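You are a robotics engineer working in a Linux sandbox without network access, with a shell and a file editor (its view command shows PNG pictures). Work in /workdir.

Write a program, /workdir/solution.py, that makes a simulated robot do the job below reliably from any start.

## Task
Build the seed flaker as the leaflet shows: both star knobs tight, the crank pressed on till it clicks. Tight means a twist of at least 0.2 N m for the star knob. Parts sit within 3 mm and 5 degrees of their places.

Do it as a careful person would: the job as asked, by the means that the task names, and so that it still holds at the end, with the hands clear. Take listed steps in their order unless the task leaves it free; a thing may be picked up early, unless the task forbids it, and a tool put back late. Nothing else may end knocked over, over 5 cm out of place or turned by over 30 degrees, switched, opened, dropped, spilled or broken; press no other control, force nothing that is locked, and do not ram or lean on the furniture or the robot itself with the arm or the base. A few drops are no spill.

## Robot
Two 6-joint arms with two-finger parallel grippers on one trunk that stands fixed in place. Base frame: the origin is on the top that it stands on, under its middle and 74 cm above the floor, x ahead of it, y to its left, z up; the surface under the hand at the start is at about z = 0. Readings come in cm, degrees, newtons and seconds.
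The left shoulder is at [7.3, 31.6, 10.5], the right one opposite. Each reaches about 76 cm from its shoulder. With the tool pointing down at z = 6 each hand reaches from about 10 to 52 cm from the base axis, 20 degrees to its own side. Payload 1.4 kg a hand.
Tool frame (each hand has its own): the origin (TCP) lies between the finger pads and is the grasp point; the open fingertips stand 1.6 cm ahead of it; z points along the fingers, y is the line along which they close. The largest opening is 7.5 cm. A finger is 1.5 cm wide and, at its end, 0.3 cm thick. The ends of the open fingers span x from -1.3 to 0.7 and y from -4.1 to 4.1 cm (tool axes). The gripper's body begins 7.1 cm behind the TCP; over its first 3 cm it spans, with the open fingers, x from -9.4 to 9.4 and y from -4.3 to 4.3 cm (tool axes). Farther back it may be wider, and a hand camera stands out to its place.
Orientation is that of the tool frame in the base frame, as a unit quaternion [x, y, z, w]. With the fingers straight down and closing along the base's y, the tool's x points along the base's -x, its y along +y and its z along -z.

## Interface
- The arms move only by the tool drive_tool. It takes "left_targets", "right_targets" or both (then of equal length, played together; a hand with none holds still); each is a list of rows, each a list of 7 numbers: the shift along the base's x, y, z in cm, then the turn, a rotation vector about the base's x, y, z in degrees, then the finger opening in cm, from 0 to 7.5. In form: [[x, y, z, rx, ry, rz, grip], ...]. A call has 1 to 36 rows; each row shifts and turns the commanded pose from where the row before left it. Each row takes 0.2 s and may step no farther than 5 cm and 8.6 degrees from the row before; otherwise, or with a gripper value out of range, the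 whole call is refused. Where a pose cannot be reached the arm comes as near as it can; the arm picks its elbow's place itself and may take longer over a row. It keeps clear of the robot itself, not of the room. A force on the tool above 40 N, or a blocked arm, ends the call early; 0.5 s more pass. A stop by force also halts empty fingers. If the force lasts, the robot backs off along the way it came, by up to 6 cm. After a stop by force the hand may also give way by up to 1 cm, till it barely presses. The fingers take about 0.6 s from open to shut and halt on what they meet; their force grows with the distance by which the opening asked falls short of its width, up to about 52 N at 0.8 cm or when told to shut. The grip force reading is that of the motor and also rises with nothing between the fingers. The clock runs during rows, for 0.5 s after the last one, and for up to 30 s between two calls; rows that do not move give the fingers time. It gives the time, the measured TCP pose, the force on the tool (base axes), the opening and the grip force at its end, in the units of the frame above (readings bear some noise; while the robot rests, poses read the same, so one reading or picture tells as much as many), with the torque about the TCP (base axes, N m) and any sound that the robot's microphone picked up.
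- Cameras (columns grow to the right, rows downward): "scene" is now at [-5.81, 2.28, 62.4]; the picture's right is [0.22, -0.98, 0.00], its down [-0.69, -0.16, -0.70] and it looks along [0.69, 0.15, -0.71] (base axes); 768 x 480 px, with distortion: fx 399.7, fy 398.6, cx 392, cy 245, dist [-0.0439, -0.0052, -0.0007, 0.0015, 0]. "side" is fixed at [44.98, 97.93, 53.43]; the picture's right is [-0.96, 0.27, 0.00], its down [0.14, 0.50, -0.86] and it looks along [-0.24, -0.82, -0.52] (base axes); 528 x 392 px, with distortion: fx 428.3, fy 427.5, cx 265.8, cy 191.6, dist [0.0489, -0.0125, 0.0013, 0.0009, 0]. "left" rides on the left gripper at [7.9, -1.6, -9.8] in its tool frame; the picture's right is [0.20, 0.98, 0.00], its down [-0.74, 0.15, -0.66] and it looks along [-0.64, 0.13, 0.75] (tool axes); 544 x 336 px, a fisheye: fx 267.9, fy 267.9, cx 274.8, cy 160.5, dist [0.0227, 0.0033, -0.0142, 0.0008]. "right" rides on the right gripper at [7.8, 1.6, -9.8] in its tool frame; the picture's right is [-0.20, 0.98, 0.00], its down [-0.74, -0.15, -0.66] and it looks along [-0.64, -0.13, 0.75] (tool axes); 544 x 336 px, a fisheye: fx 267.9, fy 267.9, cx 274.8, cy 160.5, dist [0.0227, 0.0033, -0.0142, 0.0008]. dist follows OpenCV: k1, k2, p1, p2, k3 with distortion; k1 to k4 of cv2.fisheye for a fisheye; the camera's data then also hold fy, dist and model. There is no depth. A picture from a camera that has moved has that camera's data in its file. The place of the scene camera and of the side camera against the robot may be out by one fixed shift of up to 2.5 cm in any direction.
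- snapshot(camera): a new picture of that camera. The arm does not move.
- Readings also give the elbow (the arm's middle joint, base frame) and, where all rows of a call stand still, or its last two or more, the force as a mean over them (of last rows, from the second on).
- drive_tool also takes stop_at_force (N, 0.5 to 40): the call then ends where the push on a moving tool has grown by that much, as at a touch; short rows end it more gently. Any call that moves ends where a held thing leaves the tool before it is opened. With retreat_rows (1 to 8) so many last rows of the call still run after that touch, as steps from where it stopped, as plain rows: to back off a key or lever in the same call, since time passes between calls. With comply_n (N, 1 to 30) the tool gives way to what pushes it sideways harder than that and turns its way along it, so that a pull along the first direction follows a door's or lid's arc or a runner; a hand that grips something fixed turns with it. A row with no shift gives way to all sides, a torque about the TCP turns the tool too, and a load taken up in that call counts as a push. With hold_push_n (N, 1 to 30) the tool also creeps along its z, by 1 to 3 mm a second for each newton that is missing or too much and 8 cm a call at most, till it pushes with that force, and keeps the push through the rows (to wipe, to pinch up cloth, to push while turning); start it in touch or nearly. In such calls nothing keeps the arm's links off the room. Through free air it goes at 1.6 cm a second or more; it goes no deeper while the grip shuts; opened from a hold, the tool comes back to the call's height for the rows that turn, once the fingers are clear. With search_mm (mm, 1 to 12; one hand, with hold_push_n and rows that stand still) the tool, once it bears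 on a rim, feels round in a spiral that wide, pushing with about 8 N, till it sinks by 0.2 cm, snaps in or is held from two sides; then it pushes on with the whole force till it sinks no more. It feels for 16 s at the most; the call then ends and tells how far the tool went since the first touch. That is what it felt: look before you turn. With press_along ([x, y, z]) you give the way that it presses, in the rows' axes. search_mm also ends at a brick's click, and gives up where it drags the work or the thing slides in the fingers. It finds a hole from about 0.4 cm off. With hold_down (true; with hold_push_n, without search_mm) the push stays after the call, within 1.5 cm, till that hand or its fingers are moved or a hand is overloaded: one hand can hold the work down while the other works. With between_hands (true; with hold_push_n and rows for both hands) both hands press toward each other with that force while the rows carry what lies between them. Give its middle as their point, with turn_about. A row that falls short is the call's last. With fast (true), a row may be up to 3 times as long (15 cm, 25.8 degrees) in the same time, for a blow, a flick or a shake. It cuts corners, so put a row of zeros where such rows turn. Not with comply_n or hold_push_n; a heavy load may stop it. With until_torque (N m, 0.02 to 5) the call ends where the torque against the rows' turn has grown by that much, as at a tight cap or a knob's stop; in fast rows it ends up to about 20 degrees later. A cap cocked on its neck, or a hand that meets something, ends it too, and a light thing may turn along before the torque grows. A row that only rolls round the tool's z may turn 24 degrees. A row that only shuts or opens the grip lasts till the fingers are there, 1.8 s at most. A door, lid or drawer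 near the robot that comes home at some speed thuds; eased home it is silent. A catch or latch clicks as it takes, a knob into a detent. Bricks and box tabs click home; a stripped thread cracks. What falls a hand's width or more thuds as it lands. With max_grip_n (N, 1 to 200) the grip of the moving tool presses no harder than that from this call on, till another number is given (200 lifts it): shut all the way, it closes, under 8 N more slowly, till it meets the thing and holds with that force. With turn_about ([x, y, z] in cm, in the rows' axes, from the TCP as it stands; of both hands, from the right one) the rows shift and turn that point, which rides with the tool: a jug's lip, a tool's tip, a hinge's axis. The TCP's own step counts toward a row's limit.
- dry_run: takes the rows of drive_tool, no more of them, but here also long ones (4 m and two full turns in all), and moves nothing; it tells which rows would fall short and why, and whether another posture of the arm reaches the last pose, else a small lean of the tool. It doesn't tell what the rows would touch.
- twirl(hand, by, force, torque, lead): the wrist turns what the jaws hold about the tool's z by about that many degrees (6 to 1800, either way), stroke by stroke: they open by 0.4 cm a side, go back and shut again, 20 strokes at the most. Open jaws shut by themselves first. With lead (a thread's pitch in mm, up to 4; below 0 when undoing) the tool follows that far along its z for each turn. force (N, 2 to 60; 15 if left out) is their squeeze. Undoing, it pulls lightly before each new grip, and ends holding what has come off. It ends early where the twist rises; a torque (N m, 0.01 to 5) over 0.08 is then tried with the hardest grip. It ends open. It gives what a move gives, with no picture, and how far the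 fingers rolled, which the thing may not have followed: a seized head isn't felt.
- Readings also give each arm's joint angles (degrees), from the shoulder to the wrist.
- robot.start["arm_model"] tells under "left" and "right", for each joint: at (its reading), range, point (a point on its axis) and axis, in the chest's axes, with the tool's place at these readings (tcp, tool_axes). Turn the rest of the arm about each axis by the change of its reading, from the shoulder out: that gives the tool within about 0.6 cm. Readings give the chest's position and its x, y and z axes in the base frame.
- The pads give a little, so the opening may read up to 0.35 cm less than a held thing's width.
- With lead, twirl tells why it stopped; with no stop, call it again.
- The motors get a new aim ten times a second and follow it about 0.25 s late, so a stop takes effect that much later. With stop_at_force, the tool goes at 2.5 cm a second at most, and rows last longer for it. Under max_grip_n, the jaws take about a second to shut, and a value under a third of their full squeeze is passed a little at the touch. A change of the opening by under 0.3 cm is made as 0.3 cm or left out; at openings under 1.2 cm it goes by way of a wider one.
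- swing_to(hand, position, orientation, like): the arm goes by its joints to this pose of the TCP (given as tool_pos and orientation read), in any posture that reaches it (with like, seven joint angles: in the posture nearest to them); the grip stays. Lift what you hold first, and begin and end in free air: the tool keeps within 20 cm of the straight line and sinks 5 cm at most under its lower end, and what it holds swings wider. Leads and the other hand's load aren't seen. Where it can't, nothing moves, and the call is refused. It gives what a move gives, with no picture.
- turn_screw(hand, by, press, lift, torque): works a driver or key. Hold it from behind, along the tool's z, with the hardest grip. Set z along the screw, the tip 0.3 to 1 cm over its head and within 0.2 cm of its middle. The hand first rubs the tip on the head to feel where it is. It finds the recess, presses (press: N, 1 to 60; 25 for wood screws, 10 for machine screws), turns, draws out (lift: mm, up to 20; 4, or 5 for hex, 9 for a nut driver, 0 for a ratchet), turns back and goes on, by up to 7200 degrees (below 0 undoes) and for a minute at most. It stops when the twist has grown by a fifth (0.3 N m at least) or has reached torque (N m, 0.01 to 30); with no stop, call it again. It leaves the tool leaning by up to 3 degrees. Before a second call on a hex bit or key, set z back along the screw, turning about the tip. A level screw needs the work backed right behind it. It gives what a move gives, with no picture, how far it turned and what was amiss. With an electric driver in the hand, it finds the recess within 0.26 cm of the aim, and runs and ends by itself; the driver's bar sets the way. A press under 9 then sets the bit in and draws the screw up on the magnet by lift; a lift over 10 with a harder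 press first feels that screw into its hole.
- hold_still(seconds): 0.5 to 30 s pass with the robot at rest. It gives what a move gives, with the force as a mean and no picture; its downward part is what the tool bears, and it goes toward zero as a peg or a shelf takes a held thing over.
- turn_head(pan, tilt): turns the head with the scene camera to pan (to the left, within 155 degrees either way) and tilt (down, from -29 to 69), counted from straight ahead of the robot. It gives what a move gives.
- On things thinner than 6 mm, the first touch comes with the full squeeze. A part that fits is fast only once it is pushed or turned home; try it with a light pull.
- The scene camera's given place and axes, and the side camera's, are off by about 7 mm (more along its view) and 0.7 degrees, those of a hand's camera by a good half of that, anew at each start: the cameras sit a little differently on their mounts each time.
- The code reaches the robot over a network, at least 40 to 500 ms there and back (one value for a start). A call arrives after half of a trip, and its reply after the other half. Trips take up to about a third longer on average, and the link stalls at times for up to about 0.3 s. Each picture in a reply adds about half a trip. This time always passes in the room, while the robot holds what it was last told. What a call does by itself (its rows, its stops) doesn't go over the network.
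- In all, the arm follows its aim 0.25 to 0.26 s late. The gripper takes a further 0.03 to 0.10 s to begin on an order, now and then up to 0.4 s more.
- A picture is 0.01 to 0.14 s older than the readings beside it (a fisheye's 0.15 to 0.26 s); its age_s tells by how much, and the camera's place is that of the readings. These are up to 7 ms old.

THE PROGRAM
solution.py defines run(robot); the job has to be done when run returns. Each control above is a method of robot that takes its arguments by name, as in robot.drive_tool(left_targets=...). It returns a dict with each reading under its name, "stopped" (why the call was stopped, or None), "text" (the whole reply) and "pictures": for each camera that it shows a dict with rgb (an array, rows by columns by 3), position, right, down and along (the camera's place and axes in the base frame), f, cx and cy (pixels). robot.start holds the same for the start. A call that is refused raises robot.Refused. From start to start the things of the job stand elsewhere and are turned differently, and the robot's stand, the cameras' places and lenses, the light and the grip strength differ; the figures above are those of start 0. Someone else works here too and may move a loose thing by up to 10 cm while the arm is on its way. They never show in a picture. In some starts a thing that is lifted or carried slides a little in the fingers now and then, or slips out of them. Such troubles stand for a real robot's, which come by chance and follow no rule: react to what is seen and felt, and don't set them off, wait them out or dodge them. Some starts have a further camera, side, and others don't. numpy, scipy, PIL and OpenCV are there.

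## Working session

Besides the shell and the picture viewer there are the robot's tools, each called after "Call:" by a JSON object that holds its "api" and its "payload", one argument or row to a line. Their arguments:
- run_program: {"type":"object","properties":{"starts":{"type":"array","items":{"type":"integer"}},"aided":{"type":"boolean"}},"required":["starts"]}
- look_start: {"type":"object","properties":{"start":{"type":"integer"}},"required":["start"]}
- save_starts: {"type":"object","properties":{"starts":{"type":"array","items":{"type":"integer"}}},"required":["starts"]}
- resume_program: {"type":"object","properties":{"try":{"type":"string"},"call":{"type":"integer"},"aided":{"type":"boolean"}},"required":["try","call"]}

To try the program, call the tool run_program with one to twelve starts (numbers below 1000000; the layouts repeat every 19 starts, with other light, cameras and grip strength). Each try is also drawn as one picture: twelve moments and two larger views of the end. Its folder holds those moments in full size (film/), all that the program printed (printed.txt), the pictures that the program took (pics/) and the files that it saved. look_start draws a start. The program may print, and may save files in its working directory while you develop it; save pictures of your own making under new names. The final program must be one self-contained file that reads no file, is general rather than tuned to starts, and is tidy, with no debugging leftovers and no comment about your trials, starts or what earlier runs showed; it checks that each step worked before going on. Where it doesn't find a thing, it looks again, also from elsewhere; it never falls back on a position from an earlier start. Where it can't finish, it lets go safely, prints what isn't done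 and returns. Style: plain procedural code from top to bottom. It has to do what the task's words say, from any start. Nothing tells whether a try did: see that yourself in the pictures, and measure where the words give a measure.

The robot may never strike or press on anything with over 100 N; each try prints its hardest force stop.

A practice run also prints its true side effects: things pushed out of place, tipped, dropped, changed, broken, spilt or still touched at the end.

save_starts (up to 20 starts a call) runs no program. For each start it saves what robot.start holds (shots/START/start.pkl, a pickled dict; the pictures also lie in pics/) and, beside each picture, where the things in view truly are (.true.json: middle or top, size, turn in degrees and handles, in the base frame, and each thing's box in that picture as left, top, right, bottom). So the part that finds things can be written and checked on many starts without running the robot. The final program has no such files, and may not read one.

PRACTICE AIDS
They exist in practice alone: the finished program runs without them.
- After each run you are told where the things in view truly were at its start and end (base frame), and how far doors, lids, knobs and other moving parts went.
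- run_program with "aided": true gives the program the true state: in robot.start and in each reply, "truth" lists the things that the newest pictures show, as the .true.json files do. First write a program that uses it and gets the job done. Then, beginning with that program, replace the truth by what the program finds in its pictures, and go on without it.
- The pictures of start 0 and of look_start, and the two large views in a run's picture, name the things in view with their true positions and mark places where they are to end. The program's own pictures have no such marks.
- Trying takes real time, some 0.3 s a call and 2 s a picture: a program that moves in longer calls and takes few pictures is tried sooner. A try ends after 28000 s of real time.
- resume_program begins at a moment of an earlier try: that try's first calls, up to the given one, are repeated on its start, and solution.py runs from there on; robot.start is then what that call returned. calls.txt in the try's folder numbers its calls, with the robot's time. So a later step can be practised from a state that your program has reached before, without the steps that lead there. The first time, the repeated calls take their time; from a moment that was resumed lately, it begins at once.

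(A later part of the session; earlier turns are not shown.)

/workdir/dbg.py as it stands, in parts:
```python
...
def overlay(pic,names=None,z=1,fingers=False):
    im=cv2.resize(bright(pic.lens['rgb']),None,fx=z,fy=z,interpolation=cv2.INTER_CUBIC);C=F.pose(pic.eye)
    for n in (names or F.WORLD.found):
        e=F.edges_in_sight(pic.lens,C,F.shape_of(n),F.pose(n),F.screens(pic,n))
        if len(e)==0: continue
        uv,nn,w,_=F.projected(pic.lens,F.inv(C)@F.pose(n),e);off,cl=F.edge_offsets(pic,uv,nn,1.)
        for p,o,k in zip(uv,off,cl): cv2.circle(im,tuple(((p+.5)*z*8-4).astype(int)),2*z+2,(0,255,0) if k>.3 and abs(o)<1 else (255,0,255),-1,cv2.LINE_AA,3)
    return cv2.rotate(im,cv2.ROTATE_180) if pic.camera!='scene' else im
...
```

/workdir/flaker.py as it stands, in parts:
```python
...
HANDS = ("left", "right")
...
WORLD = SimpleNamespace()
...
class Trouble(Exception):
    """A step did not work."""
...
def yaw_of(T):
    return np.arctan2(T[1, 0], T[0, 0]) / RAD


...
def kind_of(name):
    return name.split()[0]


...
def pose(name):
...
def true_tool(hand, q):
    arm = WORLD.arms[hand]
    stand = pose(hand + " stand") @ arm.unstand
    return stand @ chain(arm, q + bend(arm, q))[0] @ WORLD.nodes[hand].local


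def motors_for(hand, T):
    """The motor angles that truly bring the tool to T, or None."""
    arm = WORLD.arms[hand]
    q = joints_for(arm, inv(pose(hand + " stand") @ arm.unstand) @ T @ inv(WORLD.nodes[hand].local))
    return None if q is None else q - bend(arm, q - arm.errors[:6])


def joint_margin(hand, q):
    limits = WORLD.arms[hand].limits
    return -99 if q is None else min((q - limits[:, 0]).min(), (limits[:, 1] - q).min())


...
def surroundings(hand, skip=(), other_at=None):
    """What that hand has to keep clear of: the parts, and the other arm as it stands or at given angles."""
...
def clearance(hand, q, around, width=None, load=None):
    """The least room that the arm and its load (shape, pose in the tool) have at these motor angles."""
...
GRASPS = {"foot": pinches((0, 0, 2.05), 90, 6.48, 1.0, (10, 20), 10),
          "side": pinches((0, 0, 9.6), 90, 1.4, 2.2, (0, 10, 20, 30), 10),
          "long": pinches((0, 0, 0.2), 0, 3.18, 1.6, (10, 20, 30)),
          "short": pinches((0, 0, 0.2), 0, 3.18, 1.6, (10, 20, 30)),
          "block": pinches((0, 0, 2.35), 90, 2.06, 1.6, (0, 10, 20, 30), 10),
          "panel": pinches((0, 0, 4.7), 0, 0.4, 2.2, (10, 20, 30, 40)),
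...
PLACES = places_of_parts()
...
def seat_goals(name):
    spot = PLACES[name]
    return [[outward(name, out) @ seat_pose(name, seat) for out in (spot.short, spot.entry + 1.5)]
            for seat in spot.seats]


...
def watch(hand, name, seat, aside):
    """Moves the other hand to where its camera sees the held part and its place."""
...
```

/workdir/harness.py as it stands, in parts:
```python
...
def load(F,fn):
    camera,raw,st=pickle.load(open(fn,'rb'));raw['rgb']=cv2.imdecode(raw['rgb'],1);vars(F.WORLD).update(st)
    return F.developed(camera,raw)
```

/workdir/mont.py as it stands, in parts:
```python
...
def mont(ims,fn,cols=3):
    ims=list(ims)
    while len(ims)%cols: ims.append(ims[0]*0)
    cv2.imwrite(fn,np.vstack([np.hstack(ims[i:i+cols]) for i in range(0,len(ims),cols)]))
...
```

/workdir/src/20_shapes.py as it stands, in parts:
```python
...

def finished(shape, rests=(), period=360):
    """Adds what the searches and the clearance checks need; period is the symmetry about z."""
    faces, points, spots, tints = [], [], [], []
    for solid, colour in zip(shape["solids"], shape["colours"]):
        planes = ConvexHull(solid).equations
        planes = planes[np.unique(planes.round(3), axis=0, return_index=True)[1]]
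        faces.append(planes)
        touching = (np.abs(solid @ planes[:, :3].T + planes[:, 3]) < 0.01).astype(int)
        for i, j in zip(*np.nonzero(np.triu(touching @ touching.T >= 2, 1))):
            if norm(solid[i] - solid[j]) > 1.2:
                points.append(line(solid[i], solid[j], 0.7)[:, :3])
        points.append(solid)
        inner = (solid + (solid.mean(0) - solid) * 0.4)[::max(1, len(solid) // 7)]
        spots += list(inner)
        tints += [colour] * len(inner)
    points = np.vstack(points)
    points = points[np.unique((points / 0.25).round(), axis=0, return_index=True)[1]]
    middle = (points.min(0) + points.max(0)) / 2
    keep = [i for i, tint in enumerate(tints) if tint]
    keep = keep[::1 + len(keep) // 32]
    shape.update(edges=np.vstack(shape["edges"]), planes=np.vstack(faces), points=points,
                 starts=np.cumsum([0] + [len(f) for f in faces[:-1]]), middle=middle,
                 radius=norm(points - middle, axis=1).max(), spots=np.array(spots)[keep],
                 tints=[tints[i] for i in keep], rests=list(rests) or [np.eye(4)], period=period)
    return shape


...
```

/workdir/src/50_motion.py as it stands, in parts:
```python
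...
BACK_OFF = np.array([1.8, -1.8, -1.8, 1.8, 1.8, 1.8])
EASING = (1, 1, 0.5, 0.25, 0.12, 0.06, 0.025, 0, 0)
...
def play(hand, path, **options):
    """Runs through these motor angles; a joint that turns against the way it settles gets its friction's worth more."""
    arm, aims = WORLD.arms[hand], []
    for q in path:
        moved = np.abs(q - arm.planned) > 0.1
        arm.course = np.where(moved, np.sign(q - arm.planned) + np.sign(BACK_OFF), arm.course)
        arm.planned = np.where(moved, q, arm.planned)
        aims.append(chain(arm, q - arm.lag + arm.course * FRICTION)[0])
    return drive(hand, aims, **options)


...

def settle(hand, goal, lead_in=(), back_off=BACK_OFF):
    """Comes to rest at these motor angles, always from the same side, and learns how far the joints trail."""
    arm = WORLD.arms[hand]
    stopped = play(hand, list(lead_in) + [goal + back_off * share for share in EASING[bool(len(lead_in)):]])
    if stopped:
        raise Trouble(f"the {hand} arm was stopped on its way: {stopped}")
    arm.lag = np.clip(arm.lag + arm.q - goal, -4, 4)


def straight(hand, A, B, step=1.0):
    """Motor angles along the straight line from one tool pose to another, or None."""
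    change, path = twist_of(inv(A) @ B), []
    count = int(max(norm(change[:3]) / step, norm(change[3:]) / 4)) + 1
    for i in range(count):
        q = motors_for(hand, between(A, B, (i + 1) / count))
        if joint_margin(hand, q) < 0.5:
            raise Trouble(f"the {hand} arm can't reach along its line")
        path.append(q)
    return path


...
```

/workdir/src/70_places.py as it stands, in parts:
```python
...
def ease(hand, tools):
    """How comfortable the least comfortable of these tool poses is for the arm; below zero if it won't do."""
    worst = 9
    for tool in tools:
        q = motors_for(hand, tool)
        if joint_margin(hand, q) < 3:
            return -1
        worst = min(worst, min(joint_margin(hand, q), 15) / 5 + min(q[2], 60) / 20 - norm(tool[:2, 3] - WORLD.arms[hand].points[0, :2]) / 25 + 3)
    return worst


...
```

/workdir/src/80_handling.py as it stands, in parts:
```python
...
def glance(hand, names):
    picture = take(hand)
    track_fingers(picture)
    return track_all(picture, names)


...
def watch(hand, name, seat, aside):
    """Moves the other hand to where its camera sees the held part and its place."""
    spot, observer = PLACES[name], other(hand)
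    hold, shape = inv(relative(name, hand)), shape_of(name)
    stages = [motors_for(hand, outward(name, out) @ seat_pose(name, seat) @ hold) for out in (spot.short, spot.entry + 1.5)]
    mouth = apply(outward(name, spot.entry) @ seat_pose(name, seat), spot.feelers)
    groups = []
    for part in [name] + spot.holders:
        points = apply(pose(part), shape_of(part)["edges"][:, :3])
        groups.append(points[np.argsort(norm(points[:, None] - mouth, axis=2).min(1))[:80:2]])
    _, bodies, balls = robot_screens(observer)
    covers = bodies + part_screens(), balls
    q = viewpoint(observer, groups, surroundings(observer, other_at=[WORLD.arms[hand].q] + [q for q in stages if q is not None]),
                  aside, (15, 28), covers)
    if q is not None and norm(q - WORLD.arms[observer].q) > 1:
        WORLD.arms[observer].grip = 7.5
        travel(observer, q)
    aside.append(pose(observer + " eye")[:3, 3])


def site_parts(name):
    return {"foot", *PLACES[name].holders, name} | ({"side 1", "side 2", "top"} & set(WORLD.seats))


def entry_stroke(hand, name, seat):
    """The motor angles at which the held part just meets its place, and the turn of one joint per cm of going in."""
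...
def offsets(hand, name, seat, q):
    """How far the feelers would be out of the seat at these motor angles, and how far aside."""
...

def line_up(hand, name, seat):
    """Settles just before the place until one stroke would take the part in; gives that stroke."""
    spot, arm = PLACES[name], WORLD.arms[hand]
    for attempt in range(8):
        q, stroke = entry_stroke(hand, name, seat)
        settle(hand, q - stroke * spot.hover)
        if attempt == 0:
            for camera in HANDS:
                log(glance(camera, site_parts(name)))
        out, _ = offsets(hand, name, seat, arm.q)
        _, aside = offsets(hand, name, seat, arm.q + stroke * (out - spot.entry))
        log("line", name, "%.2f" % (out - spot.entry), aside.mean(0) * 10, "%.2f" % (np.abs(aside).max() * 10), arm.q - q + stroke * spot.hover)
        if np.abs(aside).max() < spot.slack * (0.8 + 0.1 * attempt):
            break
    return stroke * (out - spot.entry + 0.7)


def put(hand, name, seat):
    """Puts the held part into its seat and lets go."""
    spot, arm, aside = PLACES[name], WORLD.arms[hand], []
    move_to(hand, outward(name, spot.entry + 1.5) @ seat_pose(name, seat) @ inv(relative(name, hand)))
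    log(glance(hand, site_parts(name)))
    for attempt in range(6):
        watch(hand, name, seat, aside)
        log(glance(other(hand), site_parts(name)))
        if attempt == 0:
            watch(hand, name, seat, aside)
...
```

```bash
cd /workdir; cat > t8.py <<'E'
import harness,flaker as F,numpy as np,pickle,dbg,time
from flaker import *
p=harness.load(F,'runs/015_start0/st/0053.pkl')
F.travel=lambda h,q:print('go',q,true_tool(h,q)[:3,3])
c0=F.clearance
def cl(*a,**k):
    c=c0(*a,**k);print('%.1f'%c,end=' ');return c
F.clearance=cl
t=time.time();watch('left','side 1',PLACES['side 1'].seats[0],[]);print(time.time()-t)
ims=[dbg.overlay(harness.load(F,'runs/015_start0/st/%04d.pkl'%n),z=1) for n in (56,57,77)]
dbg.mont(ims,'v/m.png',3)
E
python3 t8.py
```

```text
-2.4 -4.7 -3.9 -6.1 -7.2 -0.2 -5.8 -3.8 -5.2 -3.2 -2.0 -5.3 -3.4 -2.3 -9.3 -4.0 -6.0 0.5 -2.6 -6.9 -2.0 -4.7 -4.2 -7.6 -5.9 -1.2 -4.1 -4.0 -4.5 -1.7 -5.9 -5.2 -4.7 -3.4 -3.9 -4.1 -1.4 -7.7 -7.6 -4.2 0.3 -4.1 -4.4 -2.1 -7.5 -4.2 -6.0 -5.0 0.4 -2.0 -5.1 -7.3 -4.1 -2.1 -4.1 -4.7 -6.3 0.5 -0.5 -4.4 -4.0 -5.3 -4.5 -3.9 -2.6 -7.2 -3.6 -5.9 -4.2 -4.1 -1.8 -5.1 -4.2 -4.4 -7.6 -7.0 -7.6 -5.9 -4.2 -2.6 -5.9 -3.7 -4.2 -4.0 -6.0 -4.1 -4.1 -4.1 -7.9 -2.5 -5.0 -6.3 -4.0 -4.2 -1.3 -4.2 -2.2 -4.0 -3.5 -0.2 -5.2 -9.3 -2.7 -3.7 -6.4 -4.2 -6.0 -3.5 -5.1 -5.2 -7.6 -4.2 -3.6 -6.0 -3.2 -4.9 -4.8 -5.1 -4.1 1.7 0.7388765811920166
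```

View /workdir/v/m.png

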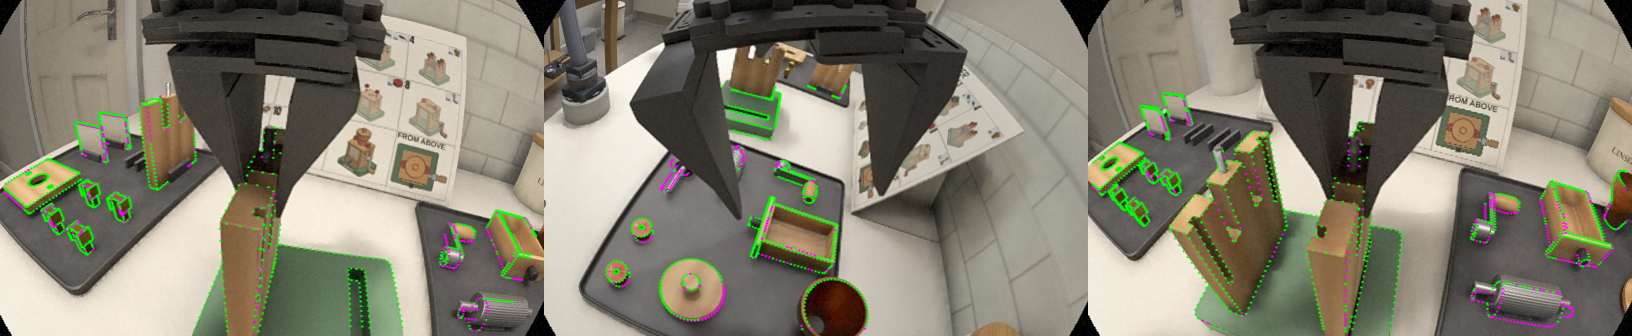

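```bash
cd /workdir; python3 - <<'E'
p='src/50_motion.py';s=open(p).read()
a=s.index('def settle(');b=s.index('def straight')
s=s[:a]+'''def settle(hand, goal, lead_in=(), moving=np.ones(6)):
    """Comes to rest at these motor angles, always from the same side, and learns how far the joints trail."""
    arm = WORLD.arms[hand]
    goal = np.where(moving, goal, arm.planned)
    stopped = play(hand, list(lead_in) + [goal + BACK_OFF * moving * share for share in EASING[bool(len(lead_in)):]])
    if stopped:
        raise Trouble(f"the {hand} arm was stopped on its way: {stopped}")
    miss = (arm.q - goal) * moving
    arm.lag = np.clip(arm.lag + miss - np.clip(miss * 0.55, -0.13, 0.13), -4, 4)


'''+s[b:]
s=s.replace('''        moved = np.abs(q - arm.planned) > 0.1
        arm.course = np.where(moved, np.sign(q - arm.planned) + np.sign(BACK_OFF), arm.course)
        arm.planned = np.where(moved, q, arm.planned)
''','''        arm.course = np.where(np.abs(q - arm.planned) > 0.02, np.sign(q - arm.planned) + np.sign(BACK_OFF), arm.course)
        arm.planned = q
''')
open(p,'w').write(s)
p='src/80_handling.py';s=open(p).read()
s=s.replace('aside, (15, 28), covers)','aside, (22, 37), covers, 200)')
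a=s.index('def line_up');b=s.index('def put(')
s=s[:a]+'''def line_up(hand, name, seat):
    """Settles just before the place until one stroke would take the part in; gives that stroke.

    The joints that pitch and those that swing settle anew only while their share of the error is too large.
    """
    spot, arm, moving = PLACES[name], WORLD.arms[hand], np.ones(6)
    for attempt in range(9):
        q, stroke = entry_stroke(hand, name, seat)
        settle(hand, q - stroke * spot.hover, moving=moving)
        if attempt == 0:
            for camera in HANDS:
                log(glance(camera, site_parts(name)))
            q, stroke = entry_stroke(hand, name, seat)
        out = offsets(hand, name, seat, arm.q)[0] - spot.entry
        entry = arm.q + stroke * out
        errors = [np.abs(offsets(hand, name, seat, np.where(group, entry, q))[1]).max() for group in (1, PITCH, 1 - PITCH)]
        log("line", name, "%.2f" % out, offsets(hand, name, seat, entry)[1].mean(0) * 10, np.multiply(errors, 10), moving)
        limit = spot.slack * (0.9 + 0.08 * attempt)
        if errors[0] < limit:
            break
        bad = np.array(errors[1:]) >= min(0.75 * limit, max(errors[1:]))
        moving = np.where(PITCH, bad[0] or out < 0.08, bad[1])
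    return stroke * (out + 0.7)


'''+s[b:]
open(p,'w').write(s)
p='src/50_motion.py';s=open(p).read()
s=s.replace('MAST =','PITCH = np.array([0, 1, 1, 1, 0, 0])\nMAST =')
open(p,'w').write(s)
E
./mk 015 side_2 "go('short roller','long roller','block 1','block 2','block 3','block 4')"
```

```text
runs/015_start0 91
```

Call:
{"api": "resume_program", "payload": {
  "try": "015_start0",
  "call": 91
}}

```text
start 0: the program ran to its end; ended at 278 s after 24 calls; force stops 0; side effects: none; picture: runs/016_start0/film.png
truly, at the start (base frame, cm): flaker foot middle [40.7, 20.4, 1.3], turned 85.0 degrees; flaker side middle [44.5, 45.5, 7.0], turned -90.0 degrees; guard panel middle [42.0, 55.2, 3.4], turned -90.0 degrees; bearing block middle [33.0, 44.0, 1.9], turned -90.0 degrees; bearing block middle [27.0, 44.0, 1.9], turned -90.0 degrees; flaker side middle [44.5, 39.0, 7.0], turned 90.0 degrees; guard panel middle [47.5, 55.2, 3.4], turned -90.0 degrees; bearing block middle [33.0, 38.2, 1.9], turned -90.0 degrees; bearing block middle [27.0, 38.2, 1.9], turned -90.0 degrees; long roller middle [26.5, -4.4, 2.0], turned 0.0 degrees; short roller middle [33.2, -3.0, 2.0], turned 0.0 degrees; flaker top middle [30.5, 54.5, 1.9], turned -90.0 degrees; seed hopper middle [49.7, -21.7, 3.9], turned -171.0 degrees; hopper lid middle [34.8, -22.0, 2.1], turned -90.0 degrees; flake drawer middle [44.4, -11.0, 2.2], turned -90.0 degrees; star knob middle [26.0, -17.5, 1.2], turned -90.0 degrees
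truly, at the end (base frame, cm): flaker foot middle [29.2, 16.0, 1.3], turned -81.0 degrees; flaker side middle [28.6, 20.0, 7.6], turned -81.0 degrees; guard panel middle [42.0, 55.2, 3.4], turned -90.0 degrees; bearing block middle [33.0, 44.0, 1.9], turned -90.0 degrees; bearing block middle [27.0, 44.0, 1.9], turned -90.0 degrees; flaker side middle [29.8, 12.1, 7.6], turned 99.0 degrees; guard panel middle [47.5, 55.2, 3.4], turned -90.0 degrees; bearing block middle [33.0, 38.2, 1.9], turned -90.0 degrees; bearing block middle [27.0, 38.2, 1.9], turned -90.0 degrees; long roller middle [26.5, -4.4, 2.0], turned 0.0 degrees; short roller middle [30.8, 16.2, 9.0], turned -171.0 degrees; flaker top middle [30.5, 54.5, 1.9], turned -90.0 degrees; seed hopper middle [49.7, -21.7, 3.9], turned -171.0 degrees; hopper lid middle [34.8, -22.0, 2.1], turned -90.0 degrees; flake drawer middle [44.4, -11.0, 2.2], turned -90.0 degrees; star knob middle [26.0, -17.5, 1.2], turned -90.0 degrees
in pick
    move_to(hand, at(z=height) @ pose(name) @ grasp.T)
    ~~~~~~~^^^^^^^^^^^^^^^^^^^^^^^^^^^^^^^^^^^^^^^^^^^
line 1594, in move_to
    travel(hand, goal, exact=True)
    ~~~~~~^^^^^^^^^^^^^^^^^^^^^^^^
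line 1286, in travel
    park(other(hand))
    ~~~~^^^^^^^^^^^^^
line 1328, in park
    travel(hand, motors_for(hand, tool_at(place, azimuth, 25)))
    ~~~~~~^^^^^^^^^^^^^^^^^^^^^^^^^^^^^^^^^^^^^^^^^^^^^^^^^^^^^
line 1287, in travel
    path = paced(hand, route(hand, end, surroundings(hand, skip)))
                       ~~~~~^^^^^^^^^^^^^^^^^^^^^^^^^^^^^^^^^^^^^
line 1266, in route
    raise Trouble(f"the {hand} arm finds no clear way")
flaker.Trouble: the left arm finds no clear way
```

```bash
cd /workdir; ./lg 016 | head -90
```

```text
92 r34} t=224 ([24.86, -37.0, 20.09], [0.8, 1.8, -0.4], 7.5) 
93 l33} t=233 ([32.48, -4.22, 7.04], [-0.4, -0.5, 0.3], 6.23) 
94 pic left |short roller q0.36 c0.43 s1 a41 BAD |short roller wide q0.80 c0.65 s2 a42 
94 over short roller [-0.24 -0.78 -0.32 -0.33 -0.55 0.01]
95 l9} t=236 ([33.26, -3.87, 6.58], [-1.4, 2.0, 1.0], 6.23) 
96 pic left |short roller q0.84 c0.64 s2 a42 
96 over short roller [ 0.16 -0.03 0.09 0.2 -0.16 -0.16]
97 l8} t=239 ([33.28, -4.15, 3.7], [0.4, 0.1, 1.1], 4.73) 
98 l1} t=241 ([33.25, -4.07, 3.49], [0.5, -0.5, 1.0], 3.08) 
98 at short roller [-0.19 0.05 -0.18 -0.2 -0.06 0.65] 3.08
99 l5} t=242 ([32.98, -3.79, 5.87], [-1.6, 3.7, -5.2], 3.08) 
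100 l34} t=250 ([30.35, 15.79, 15.38], [-0.2, -0.8, -3.0], 3.08) 
101 pic left |foot q0.92 c0.90 s2 a5 |short roller q0.79 c0.77 s2 a38 |side 1 q0.82 c0.97 s2 a71 |side 2 q0.83 c0.87 s0 a24 
102 r22} t=256 ([40.3, -3.16, 22.49], [-4.7, -1.9, -2.6], 7.5) 
103 pic right |foot q0.77 c0.90 s1 a4 |side 2 q0.76 c0.98 s1 a34 |side 1 q0.87 c0.71 s0 a17 |short roller q0.87 c0.91 s0 a18 
104 r18} t=262 ([28.86, -5.27, 22.13], [2.4, 0.3, 2.5], 7.5) 
105 l10} t=264 ([30.53, 16.12, 15.79], [-0.9, 0.4, -4.9], 3.08) 
106 pic left |foot q0.85 c0.46 s1 a5 |short roller q0.79 c0.72 s0 a37 |side 1 q0.80 c0.97 s25 a72 |side 2 q0.80 c0.86 s2 a27 
107 pic right |side 2 q0.74 c0.98 s14 a39 |side 1 q0.82 c0.94 s1 a16 |short roller q0.86 c0.95 s2 a20 
107 line short roller 1.01 [-0.97 -3.62 0. ] [3.66 2.42 1.53] [1. 1. 1. 1. 1. 1.]
108 l9} t=268 ([30.59, 16.32, 16.13], [-1.7, 0.5, -3.4], 3.08) 
108 line short roller 1.36 [-1.61 -1.5 0. ] [1.62 1.62 0.16] [ True True True True True True]
109 l9} t=270 ([30.71, 16.19, 16.23], [-1.2, 0.2, -2.4], 3.08) 
109 line short roller 1.45 [ 0.03 -0.3 0. ] [0.37 0.17 0.23] [False True True True False False]
110 l6} t=272 ([31.06, 15.87, 13.87], [-0.2, 0.1, -2.3], 3.08) 
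110 entered short roller 0.86 [1.25 0.8 0. ] [0.34 0.31 0.35 6.77 1.9 1.39]
111 l11} t=275 ([30.92, 15.78, 10.96], [1.8, -1.3, 0.7], 3.08) 
111 home short roller 0.13 [ 1.89 -0.01 0. ]
112 l1} t=276 ([31.36, 15.68, 11.33], [0.7, 0.6, 0.9], 4.28) 
113 l5} t=278 ([31.12, 15.15, 15.24], [1.0, 0.3, -1.6], 4.28) 
114 pic left |foot q0.72 c0.80 s3 a6 |side 1 q0.86 c0.90 s12 a68 |side 2 q0.81 c0.91 s1 a56 |short roller q0.84 c0.35 s1 a13 
115 pic right |side 2 q0.78 c0.98 s2 a32 |side 1 q0.83 c0.74 s0 a23 |short roller q0.78 c0.83 s0 a9 
115 seated short roller [ 0.04 0.01 0. -0. 0.09 -0.69]
115 CHECK short roller
```

```bash
cd /workdir; cat > t8.py <<'E'
import harness,flaker as F,numpy as np,pickle,dbg,time
from flaker import *
vars(WORLD).update(pickle.load(open('runs/016_start0/ck_short_roller.pkl','rb'))[1])
n='long roller';G=seat_goals(n);h='left';print(pose(n)[:3,3],yaw_of(pose(n)))
for g in GRASPS[kind_of(n)][:3]:
    q0=motors_for(h,pose(n)@g.T);ar=surroundings(h,[n],[])
    for goal in G[:2]:
        qs=[motors_for(h,T@g.T) for T in goal]
        print(n,h,'pick %.0f %.2f'%(joint_margin(h,q0),clearance(h,q0,ar,g.width+g.spare) if q0 is not None else -9),[(q,round(clearance(h,q,ar,g.width+min(g.spare,PLACES[n].spare)),2),[(m,round(clearance(h,q,surroundings(h,WORLD.found-{m},[]),g.width+.45),2)) for m in ('side 1','side 2','short roller')]) for q in qs if q is not None])
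print(clearance(h,WORLD.arms[h].q,surroundings(h)),clearance(h,WORLD.arms[h].q,surroundings(h,other_at=[])),WORLD.arms[h].q)
E
python3 t8.py | sed 's/array//g;s/np.float64//g'
```

```text
[27.26 -3.26  1.96] -89.33240778508535
long roller left pick 37 1.09 [(([ 53.63, -17.62, 126.39,  47.58, 110.35, -35.9 ]), (0.08), [('side 1', (1.69)), ('side 2', (0.08)), ('short roller', (0.13))]), (([ 53.58, -17.53, 115.71,  58.17, 110.34, -35.94]), (1.38), [('side 1', (2.46)), ('side 2', (1.38)), ('short roller', (1.61))])]
long roller left pick 37 1.09 [(([ 58.36, -20.11, 130.72,  43.33, 117.94, -33.79]), (0.13), [('side 1', (0.3)), ('side 2', (0.13)), ('short roller', (0.3))]), (([ 58.31, -20.36, 120.25,  54.03, 117.92, -33.83]), (1.46), [('side 1', (2.31)), ('side 2', (1.46)), ('short roller', (1.87))])]
long roller left pick 50 -0.42 [(([ 48.98, -26.57, 133.06,  40.71, 102.28, -41.93]), (0.05), [('side 1', (0.97)), ('side 2', (0.22)), ('short roller', (0.05))]), (([ 48.93, -26.05, 122.14,  51.09, 102.26, -41.97]), (1.46), [('side 1', (2.27)), ('side 2', (1.46)), ('short roller', (1.67))])]
long roller left pick 50 -0.42 [(([ 54.19, -29.89, 137.64,  36.08, 110.12, -40.66]), (0.27), [('side 1', (0.36)), ('side 2', (0.36)), ('short roller', (0.27))]), (([ 54.13, -29.6 , 126.87,  46.54, 110.09, -40.71]), (1.54), [('side 1', (2.15)), ('side 2', (1.54)), ('short roller', (1.87))])]
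long roller left pick 62 -1.40 [(([ 42.37, -34.6 , 139.27,  34.84,  91.73, -47.82]), (-0.0), [('side 1', (0.52)), ('side 2', (0.53)), ('short roller', (-0.0))]), (([ 42.32, -33.69, 128.24,  44.96,  91.7 , -47.85]), (1.54), [('side 1', (2.11)), ('side 2', (1.54)), ('short roller', (1.75))])]
long roller left pick 62 -1.40 [(([ 47.73, -38.88, 143.98,  30.12,  99.42, -47.28]), (0.21), [('side 1', (0.21)), ('side 2', (0.21)), ('short roller', (0.21))]), (([ 47.67, -38.02, 133.03,  40.2 ,  99.38, -47.32]), (1.57), [('side 1', (1.94)), ('side 2', (1.57)), ('short roller', (1.88))])]
-0.6801505144902125 0.38754434147921357 [ 42.44 -11.58 112.47  55.05 100.24 -44.62]
```

```bash
cd /workdir; cat > t8.py <<'E'
import harness,flaker as F,numpy as np,pickle,dbg,time
from flaker import *
ims=[]
for n in (103,106,107,114,115):
    p=harness.load(F,'runs/016_start0/st/%04d.pkl'%n);ims.append(dbg.overlay(p,z=1))
    print(n,[round(float(clearance(h,WORLD.arms[h].q,surroundings(h,WORLD.found))),2) for h in HANDS],WORLD.arms['left'].q,WORLD.arms['right'].q)
import glob
ims.append(cv2.resize(cv2.imread(sorted(glob.glob('runs/016_start0/film/*'))[-1]),(544,336)))
dbg.mont(ims,'v/m.png',3)
E
python3 t8.py | sed 's/array//g;s/np.float64//g'
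```

```text
103 [-0.47, 4.0] [ 41.06  -7.01 106.4   63.85  97.64 -45.06] [ 24.3   29.02  52.13  83.99  39.42 -73.03]
106 [-0.66, 4.0] [ 40.87 -11.23 109.79  60.26  98.42 -45.57] [ 28.54   2.95  87.84  79.24  36.31 -94.55]
107 [-0.61, 4.0] [ 40.87 -11.23 109.79  60.26  98.42 -45.57] [ 28.19   2.97  88.03  79.39  36.11 -95.04]
114 [-0.67, 4.0] [ 42.44 -11.58 112.47  55.05 100.24 -44.62] [ 28.64   2.78  88.15  78.97  36.33 -94.38]
115 [-0.73, 4.0] [ 42.44 -11.58 112.47  55.05 100.24 -44.62] [ 28.25   2.94  88.17  79.38  36.08 -95.05]
```

View /workdir/v/m.png

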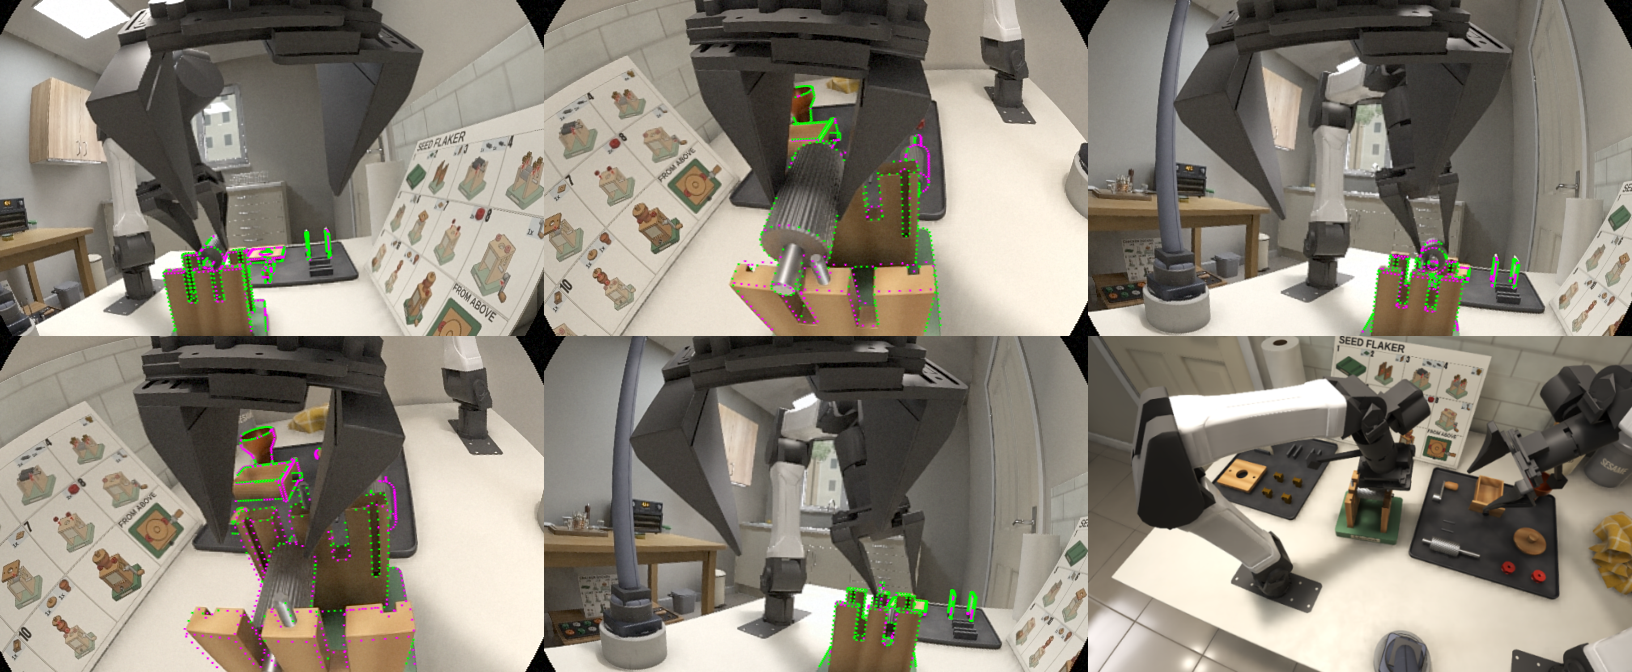

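```bash
cd /workdir; python3 - <<'E'
p='src/20_shapes.py';s=open(p).read()
s=s.replace('''        planes = ConvexHull(solid).equations
        planes = planes[np.unique(planes.round(3), axis=0, return_index=True)[1]]
        faces.append(planes)
        touching''','''        planes = distinct(ConvexHull(solid).equations)
        faces.append(distinct(np.vstack([planes, np.c_[np.eye(3), -solid.max(0)], np.c_[-np.eye(3), solid.min(0)]])))
        touching''')
s=s.replace('def finished(','''def distinct(rows, grain=0.001):
    return rows[np.unique((rows / grain).round() + 0.0, axis=0, return_index=True)[1]]


def finished(''').replace('''    points = np.vstack(points)
    points = points[np.unique((points / 0.25).round(), axis=0, return_index=True)[1]]
''','''    points = distinct(np.vstack(points), 0.25)
''')
open(p,'w').write(s)
p='src/70_places.py';s=open(p).read()
s=s.replace('points[0, :2]) / 25 + 3)','points[0, :2]) / 15 + 5)')
open(p,'w').write(s)
E
./mk 016 short_roller "go('long roller','block 1','block 2','block 3','block 4')"; python3 t8.py | cut -c1-30
```

```text
runs/016_start0 115
103 [4.0, 4.0] [ 41.06  -7.01 
106 [4.0, 4.0] [ 40.87 -11.23 
107 [4.0, 4.0] [ 40.87 -11.23 
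114 [4.0, 4.0] [ 42.44 -11.58 
115 [4.0, 4.0] [ 42.44 -11.58 
```

Call:
{"api": "resume_program", "payload": {
  "try": "016_start0",
  "call": 115
}}

```text
start 0: the program ran to its end; ended at 546 s after 115 calls; force stops 0; side effects: fl keeper0 is still touched; picture: runs/017_start0/film.png
truly, at the start (base frame, cm): flaker foot middle [40.7, 20.4, 1.3], turned 85.0 degrees; flaker side middle [44.5, 45.5, 7.0], turned -90.0 degrees; guard panel middle [42.0, 55.2, 3.4], turned -90.0 degrees; bearing block middle [33.0, 44.0, 1.9], turned -90.0 degrees; bearing block middle [27.0, 44.0, 1.9], turned -90.0 degrees; flaker side middle [44.5, 39.0, 7.0], turned 90.0 degrees; guard panel middle [47.5, 55.2, 3.4], turned -90.0 degrees; bearing block middle [33.0, 38.2, 1.9], turned -90.0 degrees; bearing block middle [27.0, 38.2, 1.9], turned -90.0 degrees; long roller middle [26.5, -4.4, 2.0], turned 0.0 degrees; short roller middle [33.2, -3.0, 2.0], turned 0.0 degrees; flaker top middle [30.5, 54.5, 1.9], turned -90.0 degrees; seed hopper middle [49.7, -21.7, 3.9], turned -171.0 degrees; hopper lid middle [34.8, -22.0, 2.1], turned -90.0 degrees; flake drawer middle [44.4, -11.0, 2.2], turned -90.0 degrees; star knob middle [26.0, -17.5, 1.2], turned -90.0 degrees
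truly, at the end (base frame, cm): flaker foot middle [29.2, 16.0, 1.3], turned -81.0 degrees; flaker side middle [28.6, 20.0, 7.6], turned -81.0 degrees; guard panel middle [42.0, 55.3, 3.4], turned -90.0 degrees; bearing block middle [28.1, 11.9, 15.5], turned -81.0 degrees; bearing block middle [26.9, 19.7, 10.9], turned -81.0 degrees; flaker side middle [29.9, 12.1, 7.6], turned 99.0 degrees; guard panel middle [47.5, 55.3, 3.4], turned -90.0 degrees; bearing block middle [31.5, 12.3, 10.9], turned -81.0 degrees; bearing block middle [30.2, 20.2, 10.9], turned -81.0 degrees; long roller middle [27.9, 14.4, 9.0], turned -171.0 degrees; short roller middle [30.8, 16.2, 9.0], turned -171.0 degrees; flaker top middle [30.5, 54.5, 1.9], turned -90.0 degrees; seed hopper middle [49.7, -21.7, 3.9], turned -171.0 degrees; hopper lid middle [34.8, -22.0, 2.1], turned -90.0 degrees; flake drawer middle [44.4, -11.0, 2.2], turned -90.0 degrees; star knob middle [26.0, -17.5, 1.2], turned -90.0 degrees
 4')
    ~~^^^^^^^^^^^^^^^^^^^^^^^^^^^^^^^^^^^^^^^^^^^^^^^^^^^^^^^
  File "solution.py", line 7, in go
    for n in names: fit(n);r.check(n)
                    ~~~^^^
line 1863, in fit
    put(hand, name, PLACES[name].seats[i])
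    ~~~^^^^^^^^^^^^^^^^^^^^^^^^^^^^^^^^^^^
line 1776, in put
    watch(hand, name, seat, aside)
    ~~~~~^^^^^^^^^^^^^^^^^^^^^^^^^
line 1714, in watch
    travel(observer, q)
    ~~~~~~^^^^^^^^^^^^^
line 1294, in travel
    raise Trouble(f"the {hand} arm was stopped on its way: {stopped}")
flaker.Trouble: the right arm was stopped on its way: stopped in row 8 (right hand): the arm was blocked (forearm on something outside); the commanded pose is now the measured one
```

```bash
cd /workdir; ./lg 017 | grep -v ' [lr][0-9]*} ' | head -90
```

```text
118 pic left |long roller q0.41 c0.50 s5 a33 BAD |long roller wide q0.90 c0.59 s3 a33 
118 over long roller [-1.03 0.01 -0.82 -2.54 -2.23 0.7 ]
120 pic left |long roller q0.82 c0.63 s2 a44 
120 over long roller [-0.2 -0.02 -0.07 -0.08 -0.35 0.13]
122 at long roller [-0.15 0.13 -0.1 -0.01 -0.32 0.32] 3.08
125 pic left |long roller q0.81 c0.77 s1 a41 |foot q0.72 c0.92 s5 a5 |side 1 q0.81 c0.97 s5 a63 |side 2 q0.90 c0.86 s3 a21 
127 pic right |foot q0.85 c0.58 s2 a7 |side 2 q0.78 c0.95 s1 a41 |side 1 q0.69 c0.87 s0 a26 |side 1 wide q0.73 c0.87 s1 a24 |long roller q0.80 c0.89 s0 a26 
130 pic left |long roller q0.84 c0.83 s1 a43 |foot q0.74 c0.92 s1 a6 |side 1 q0.84 c0.97 s2 a60 |side 2 q0.91 c0.84 s0 a17 
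131 pic right |foot q0.85 c0.90 s1 a4 |side 2 q0.78 c0.93 s1 a29 |side 1 q0.77 c0.95 s1 a19 |long roller q0.78 c0.93 s2 a24 
131 line long roller 1.20 [-4.19 -0.74 0. ] [4.19 3.32 1.14] [1. 1. 1. 1. 1. 1.]
132 line long roller 1.18 [ 0.09 -2.51 0. ] [2.52 1.4 1.78] [ True True True True True True]
133 line long roller 0.93 [-0.24 -0.62 0. ] [0.76 0.58 0.45] [ True True True True True True]
134 line long roller 1.47 [-1.68 -0.22 0. ] [1.68 1.21 0.52] [False True True True False False]
135 line long roller 1.26 [-1.61 -0.1 0. ] [1.61 1.08 0.55] [False True True True False False]
136 line long roller 1.15 [-0.82 0.68 0. ] [0.82 0.06 0.84] [False True True True False False]
137 entered long roller 0.31 [0.64 0.42 0. ] [0.37 0.35 0.39 6.77 1.64 1.24]
138 home long roller 1.09 [0.7 0.52 0. ]
141 pic left |long roller q0.89 c0.60 s1 a11 |foot q0.59 c0.92 s1 a7 |foot wide q0.83 c0.92 s0 a6 |side 1 q0.86 c0.68 s3 a60 |side 2 q0.79 c0.72 s7 a46 
142 pic right |foot q0.87 c0.90 s0 a4 |side 2 q0.79 c0.93 s0 a30 |side 1 q0.80 c0.82 s0 a20 |long roller q0.81 c0.63 s1 a15 
142 seated long roller [ 0. 0.03 -0.01 -0. -0.17 -0.3 ]
142 CHECK long roller
144 pic left |block 1 q0.75 c0.90 s2 a51 
144 over block 1 [-0.98 0.91 -0.67 -2.83 -2.35 0.68]
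146 pic left |block 1 q0.77 c0.78 s2 a42 
146 over block 1 [-0.12 0.05 0.06 -0.13 -0.39 0.7 ]
148 at block 1 [-0.15 0.02 -0.15 0.09 -0.27 0.08] 2.01
151 pic left |foot q0.95 c0.80 s1 a3 |side 1 q0.80 c0.71 s2 a34 |side 2 q0.82 c0.48 s16 a45 |block 1 q0.84 c0.98 s1 a35 
152 pic right |foot q0.86 c0.90 s0 a4 |side 2 q0.80 c0.80 s2 a30 |side 1 q0.76 c0.91 s0 a24 |block 1 q0.67 c0.78 s0 a16 |block 1 wide q0.68 c0.78 s1 a15 
155 pic left |foot q0.94 c0.60 s0 a4 |side 1 q0.82 c0.79 s0 a35 |side 2 q0.84 c0.35 s4 a50 |block 1 q0.82 c0.98 s0 a34 
156 pic right |side 2 q0.84 c0.96 s6 a38 |side 1 q0.78 c0.87 s1 a32 |block 1 q0.64 c0.60 s0 a8 |block 1 wide q0.72 c0.55 s0 a7 
156 line block 1 0.10 [0.01 0.37 0. ] [0.38 0.24 0.15] [1. 1. 1. 1. 1. 1.]
157 line block 1 0.25 [0.08 0.78 0. ] [0.81 0.54 0.28] [False True True True False False]
158 line block 1 0.18 [-0.28 0.66 0. ] [0.68 0.46 0.56] [False True True True False False]
159 line block 1 0.38 [-0.51 0.12 0. ] [0.51 0.09 0.44] [ True True True True True True]
160 line block 1 0.11 [-0.52 -0.28 0. ] [0.53 0.37 0.3 ] [ True False False False True True]
161 line block 1 0.24 [-0.73 -0.46 0. ] [0.75 0.54 0.42] [False True True True False False]
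162 line block 1 0.31 [-0.85 0.5 0. ] [0.87 0.17 0.96] [ True True True True True True]
163 line block 1 0.15 [0.12 0.45 0. ] [0.47 0.31 0.19] [ True False False False True True]
164 entered block 1 0.63 [0.47 0.52 0. ] [0.35 0.39 0.39 3.85 3.08 3.82]
165 home block 1 0.01 [1.11 0.13 0. ]
168 pic left |foot q0.95 c0.60 s1 a4 |side 1 q0.81 c0.86 s4 a46 |side 2 q0.86 c0.53 s3 a51 |block 1 q0.72 c0.64 s3 a32 
169 pic right |side 2 q0.83 c0.96 s0 a38 |side 1 q0.77 c0.87 s1 a30 |block 1 q0.72 c0.70 s0 a13 
169 seated block 1 [-0.02 -0. -0.01 -0.11 -0.16 0.07]
169 CHECK block 1
171 pic left |block 2 q0.76 c0.72 s2 a41 
171 over block 2 [-0.05 -0.12 0.01 -0.25 -0.07 -0.17]
173 at block 2 [ 0.06 -0.1 -0.1 0.07 0. -0.2 ] 1.99
177 pic left |side 2 q0.83 c0.79 s6 a40 |side 1 q0.84 c0.71 s3 a56 |block 2 q0.79 c0.98 s1 a32 
179 pic right |foot q0.72 c0.95 s2 a20 |side 2 q0.76 c0.97 s1 a38 |side 1 q0.87 c0.60 s0 a20 |block 2 q0.71 c0.66 s1 a13 |block 2 wide q0.73 c0.51 s0 a12 
182 pic left |foot q0.84 c0.60 s0 a4 |side 2 q0.83 c0.88 s0 a40 |side 1 q0.87 c0.74 s2 a58 |block 2 q0.78 c0.98 s0 a32 
183 pic right |foot q0.86 c0.90 s0 a4 |side 2 q0.84 c0.97 s0 a29 |side 1 q0.81 c0.67 s0 a24 |block 2 q0.70 c0.91 s0 a12 |block 2 wide q0.77 c0.81 s1 a11 
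183 line block 2 0.22 [-0.38 -0.13 0. ] [0.39 0.38 0.25] [1. 1. 1. 1. 1. 1.]
184 line block 2 0.20 [-0.5 -0.01 0. ] [0.53 0.36 0.35] [False True True True False False]
185 line block 2 0.28 [-0.53 0.04 0. ] [0.54 0.3 0.33] [ True True True True True True]
186 line block 2 0.14 [-0.57 1.11 0. ] [1.12 0.3 0.88] [ True False False False True True]
187 line block 2 0.09 [0.54 0.47 0. ] [0.55 0.6 0.08] [ True False False False True True]
188 line block 2 0.33 [0.58 0.84 0. ] [0.85 0.89 0.31] [False True True True False False]
189 line block 2 0.09 [-1.21 -0.33 0. ] [1.22 0.61 0.62] [False True True True False False]
190 line block 2 0.25 [-0.23 0.19 0. ] [0.24 0.02 0.23] [ True True True True True True]
191 entered block 2 0.86 [0.47 0.65 0. ] [0.36 0.41 0.38 4.28 3.41 4.17]
192 home block 2 0.03 [0.72 0.12 0. ]
195 pic left |foot q0.83 c0.60 s0 a4 |side 2 q0.78 c0.88 s1 a50 |side 1 q0.88 c0.73 s2 a59 |block 2 q0.77 c0.58 s2 a32 
196 pic right |foot q0.80 c0.90 s0 a4 |side 2 q0.82 c0.91 s0 a27 |side 1 q0.80 c0.70 s0 a24 |block 2 q0.72 c0.82 s0 a12 |block 2 wide q0.71 c0.80 s0 a12 
196 seated block 2 [-0.03 0. 0. -0.04 -0.05 -0.04]
196 CHECK block 2
198 pic left |block 3 q0.76 c0.84 s4 a42 
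198 over block 3 [ 0.08 -0.11 0.13 -0. 0.03 1.59]
200 pic left |block 3 q0.78 c0.93 s6 a43 
200 over block 3 [-0.1 0.05 -0.1 -0.01 0.13 0.77]
202 at block 3 [-0.03 -0.07 -0.13 0.1 0.34 0.1 ] 1.99
205 pic left |foot q0.93 c0.44 s1 a6 |side 1 q0.78 c0.92 s1 a29 |side 2 q0.79 c0.78 s8 a52 |block 3 q0.85 c0.98 s2 a35 
207 pic right |side 2 q0.83 c0.94 s6 a34 |side 1 q0.76 c0.81 s3 a37 |block 3 q0.76 c0.95 s1 a16 
210 pic left |foot q0.86 c0.52 s1 a8 |side 1 q0.78 c0.89 s2 a31 |side 2 q0.80 c0.86 s6 a54 |block 3 q0.83 c0.98 s1 a36 
211 pic right |side 2 q0.83 c0.76 s0 a36 |side 1 q0.80 c0.90 s4 a30 |block 3 q0.70 c0.51 s2 a9 |block 3 wide q0.76 c0.92 s0 a8 
211 line block 3 0.13 [-0.13 -0.66 0. ] [0.68 0.44 0.24] [1. 1. 1. 1. 1. 1.]
212 line block 3 0.42 [ 0.4 -0.19 0. ] [0.42 0.14 0.34] [False True True True False False]
213 line block 3 0.05 [ 0.77 -0.06 0. ] [0.77 0.19 0.65] [ True False False False True True]
214 line block 3 0.18 [-0.66 0.23 0. ] [0.67 0.08 0.6 ] [ True True True True True True]
215 line block 3 0.13 [-0.03 -0.19 0. ] [0.23 0.04 0.18] [ True False False False True True]
216 entered block 3 0.68 [-0.11 0.41 0. ] [0.33 0.36 0.36 3.62 3.05 3.79]
217 home block 3 0.02 [-0. -0.27 0. ]
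220 pic left |foot q0.89 c0.86 s0 a9 |side 1 q0.77 c0.86 s3 a45 |side 2 q0.81 c0.85 s5 a54 |block 3 q0.82 c0.95 s2 a37 
221 pic right |side 2 q0.83 c0.75 s0 a36 |side 1 q0.80 c0.90 s1 a27 |block 3 q0.76 c0.80 s0 a14 
221 seated block 3 [ 0.04 -0.01 -0.01 -0.06 0.02 0.06]
221 CHECK block 3
223 pic left |block 4 q0.76 c0.77 s2 a41 
223 over block 4 [-0.11 0.08 -0.1 -0.38 0.24 0.05]
225 at block 4 [-0.01 -0.02 -0.14 -0.13 -0.29 0.13] 1.99
229 pic left |foot q0.90 c0.90 s2 a8 |side 2 q0.76 c0.94 s1 a26 |side 1 q0.83 c0.69 s1 a50 |block 4 q0.79 c0.98 s1 a34 
```

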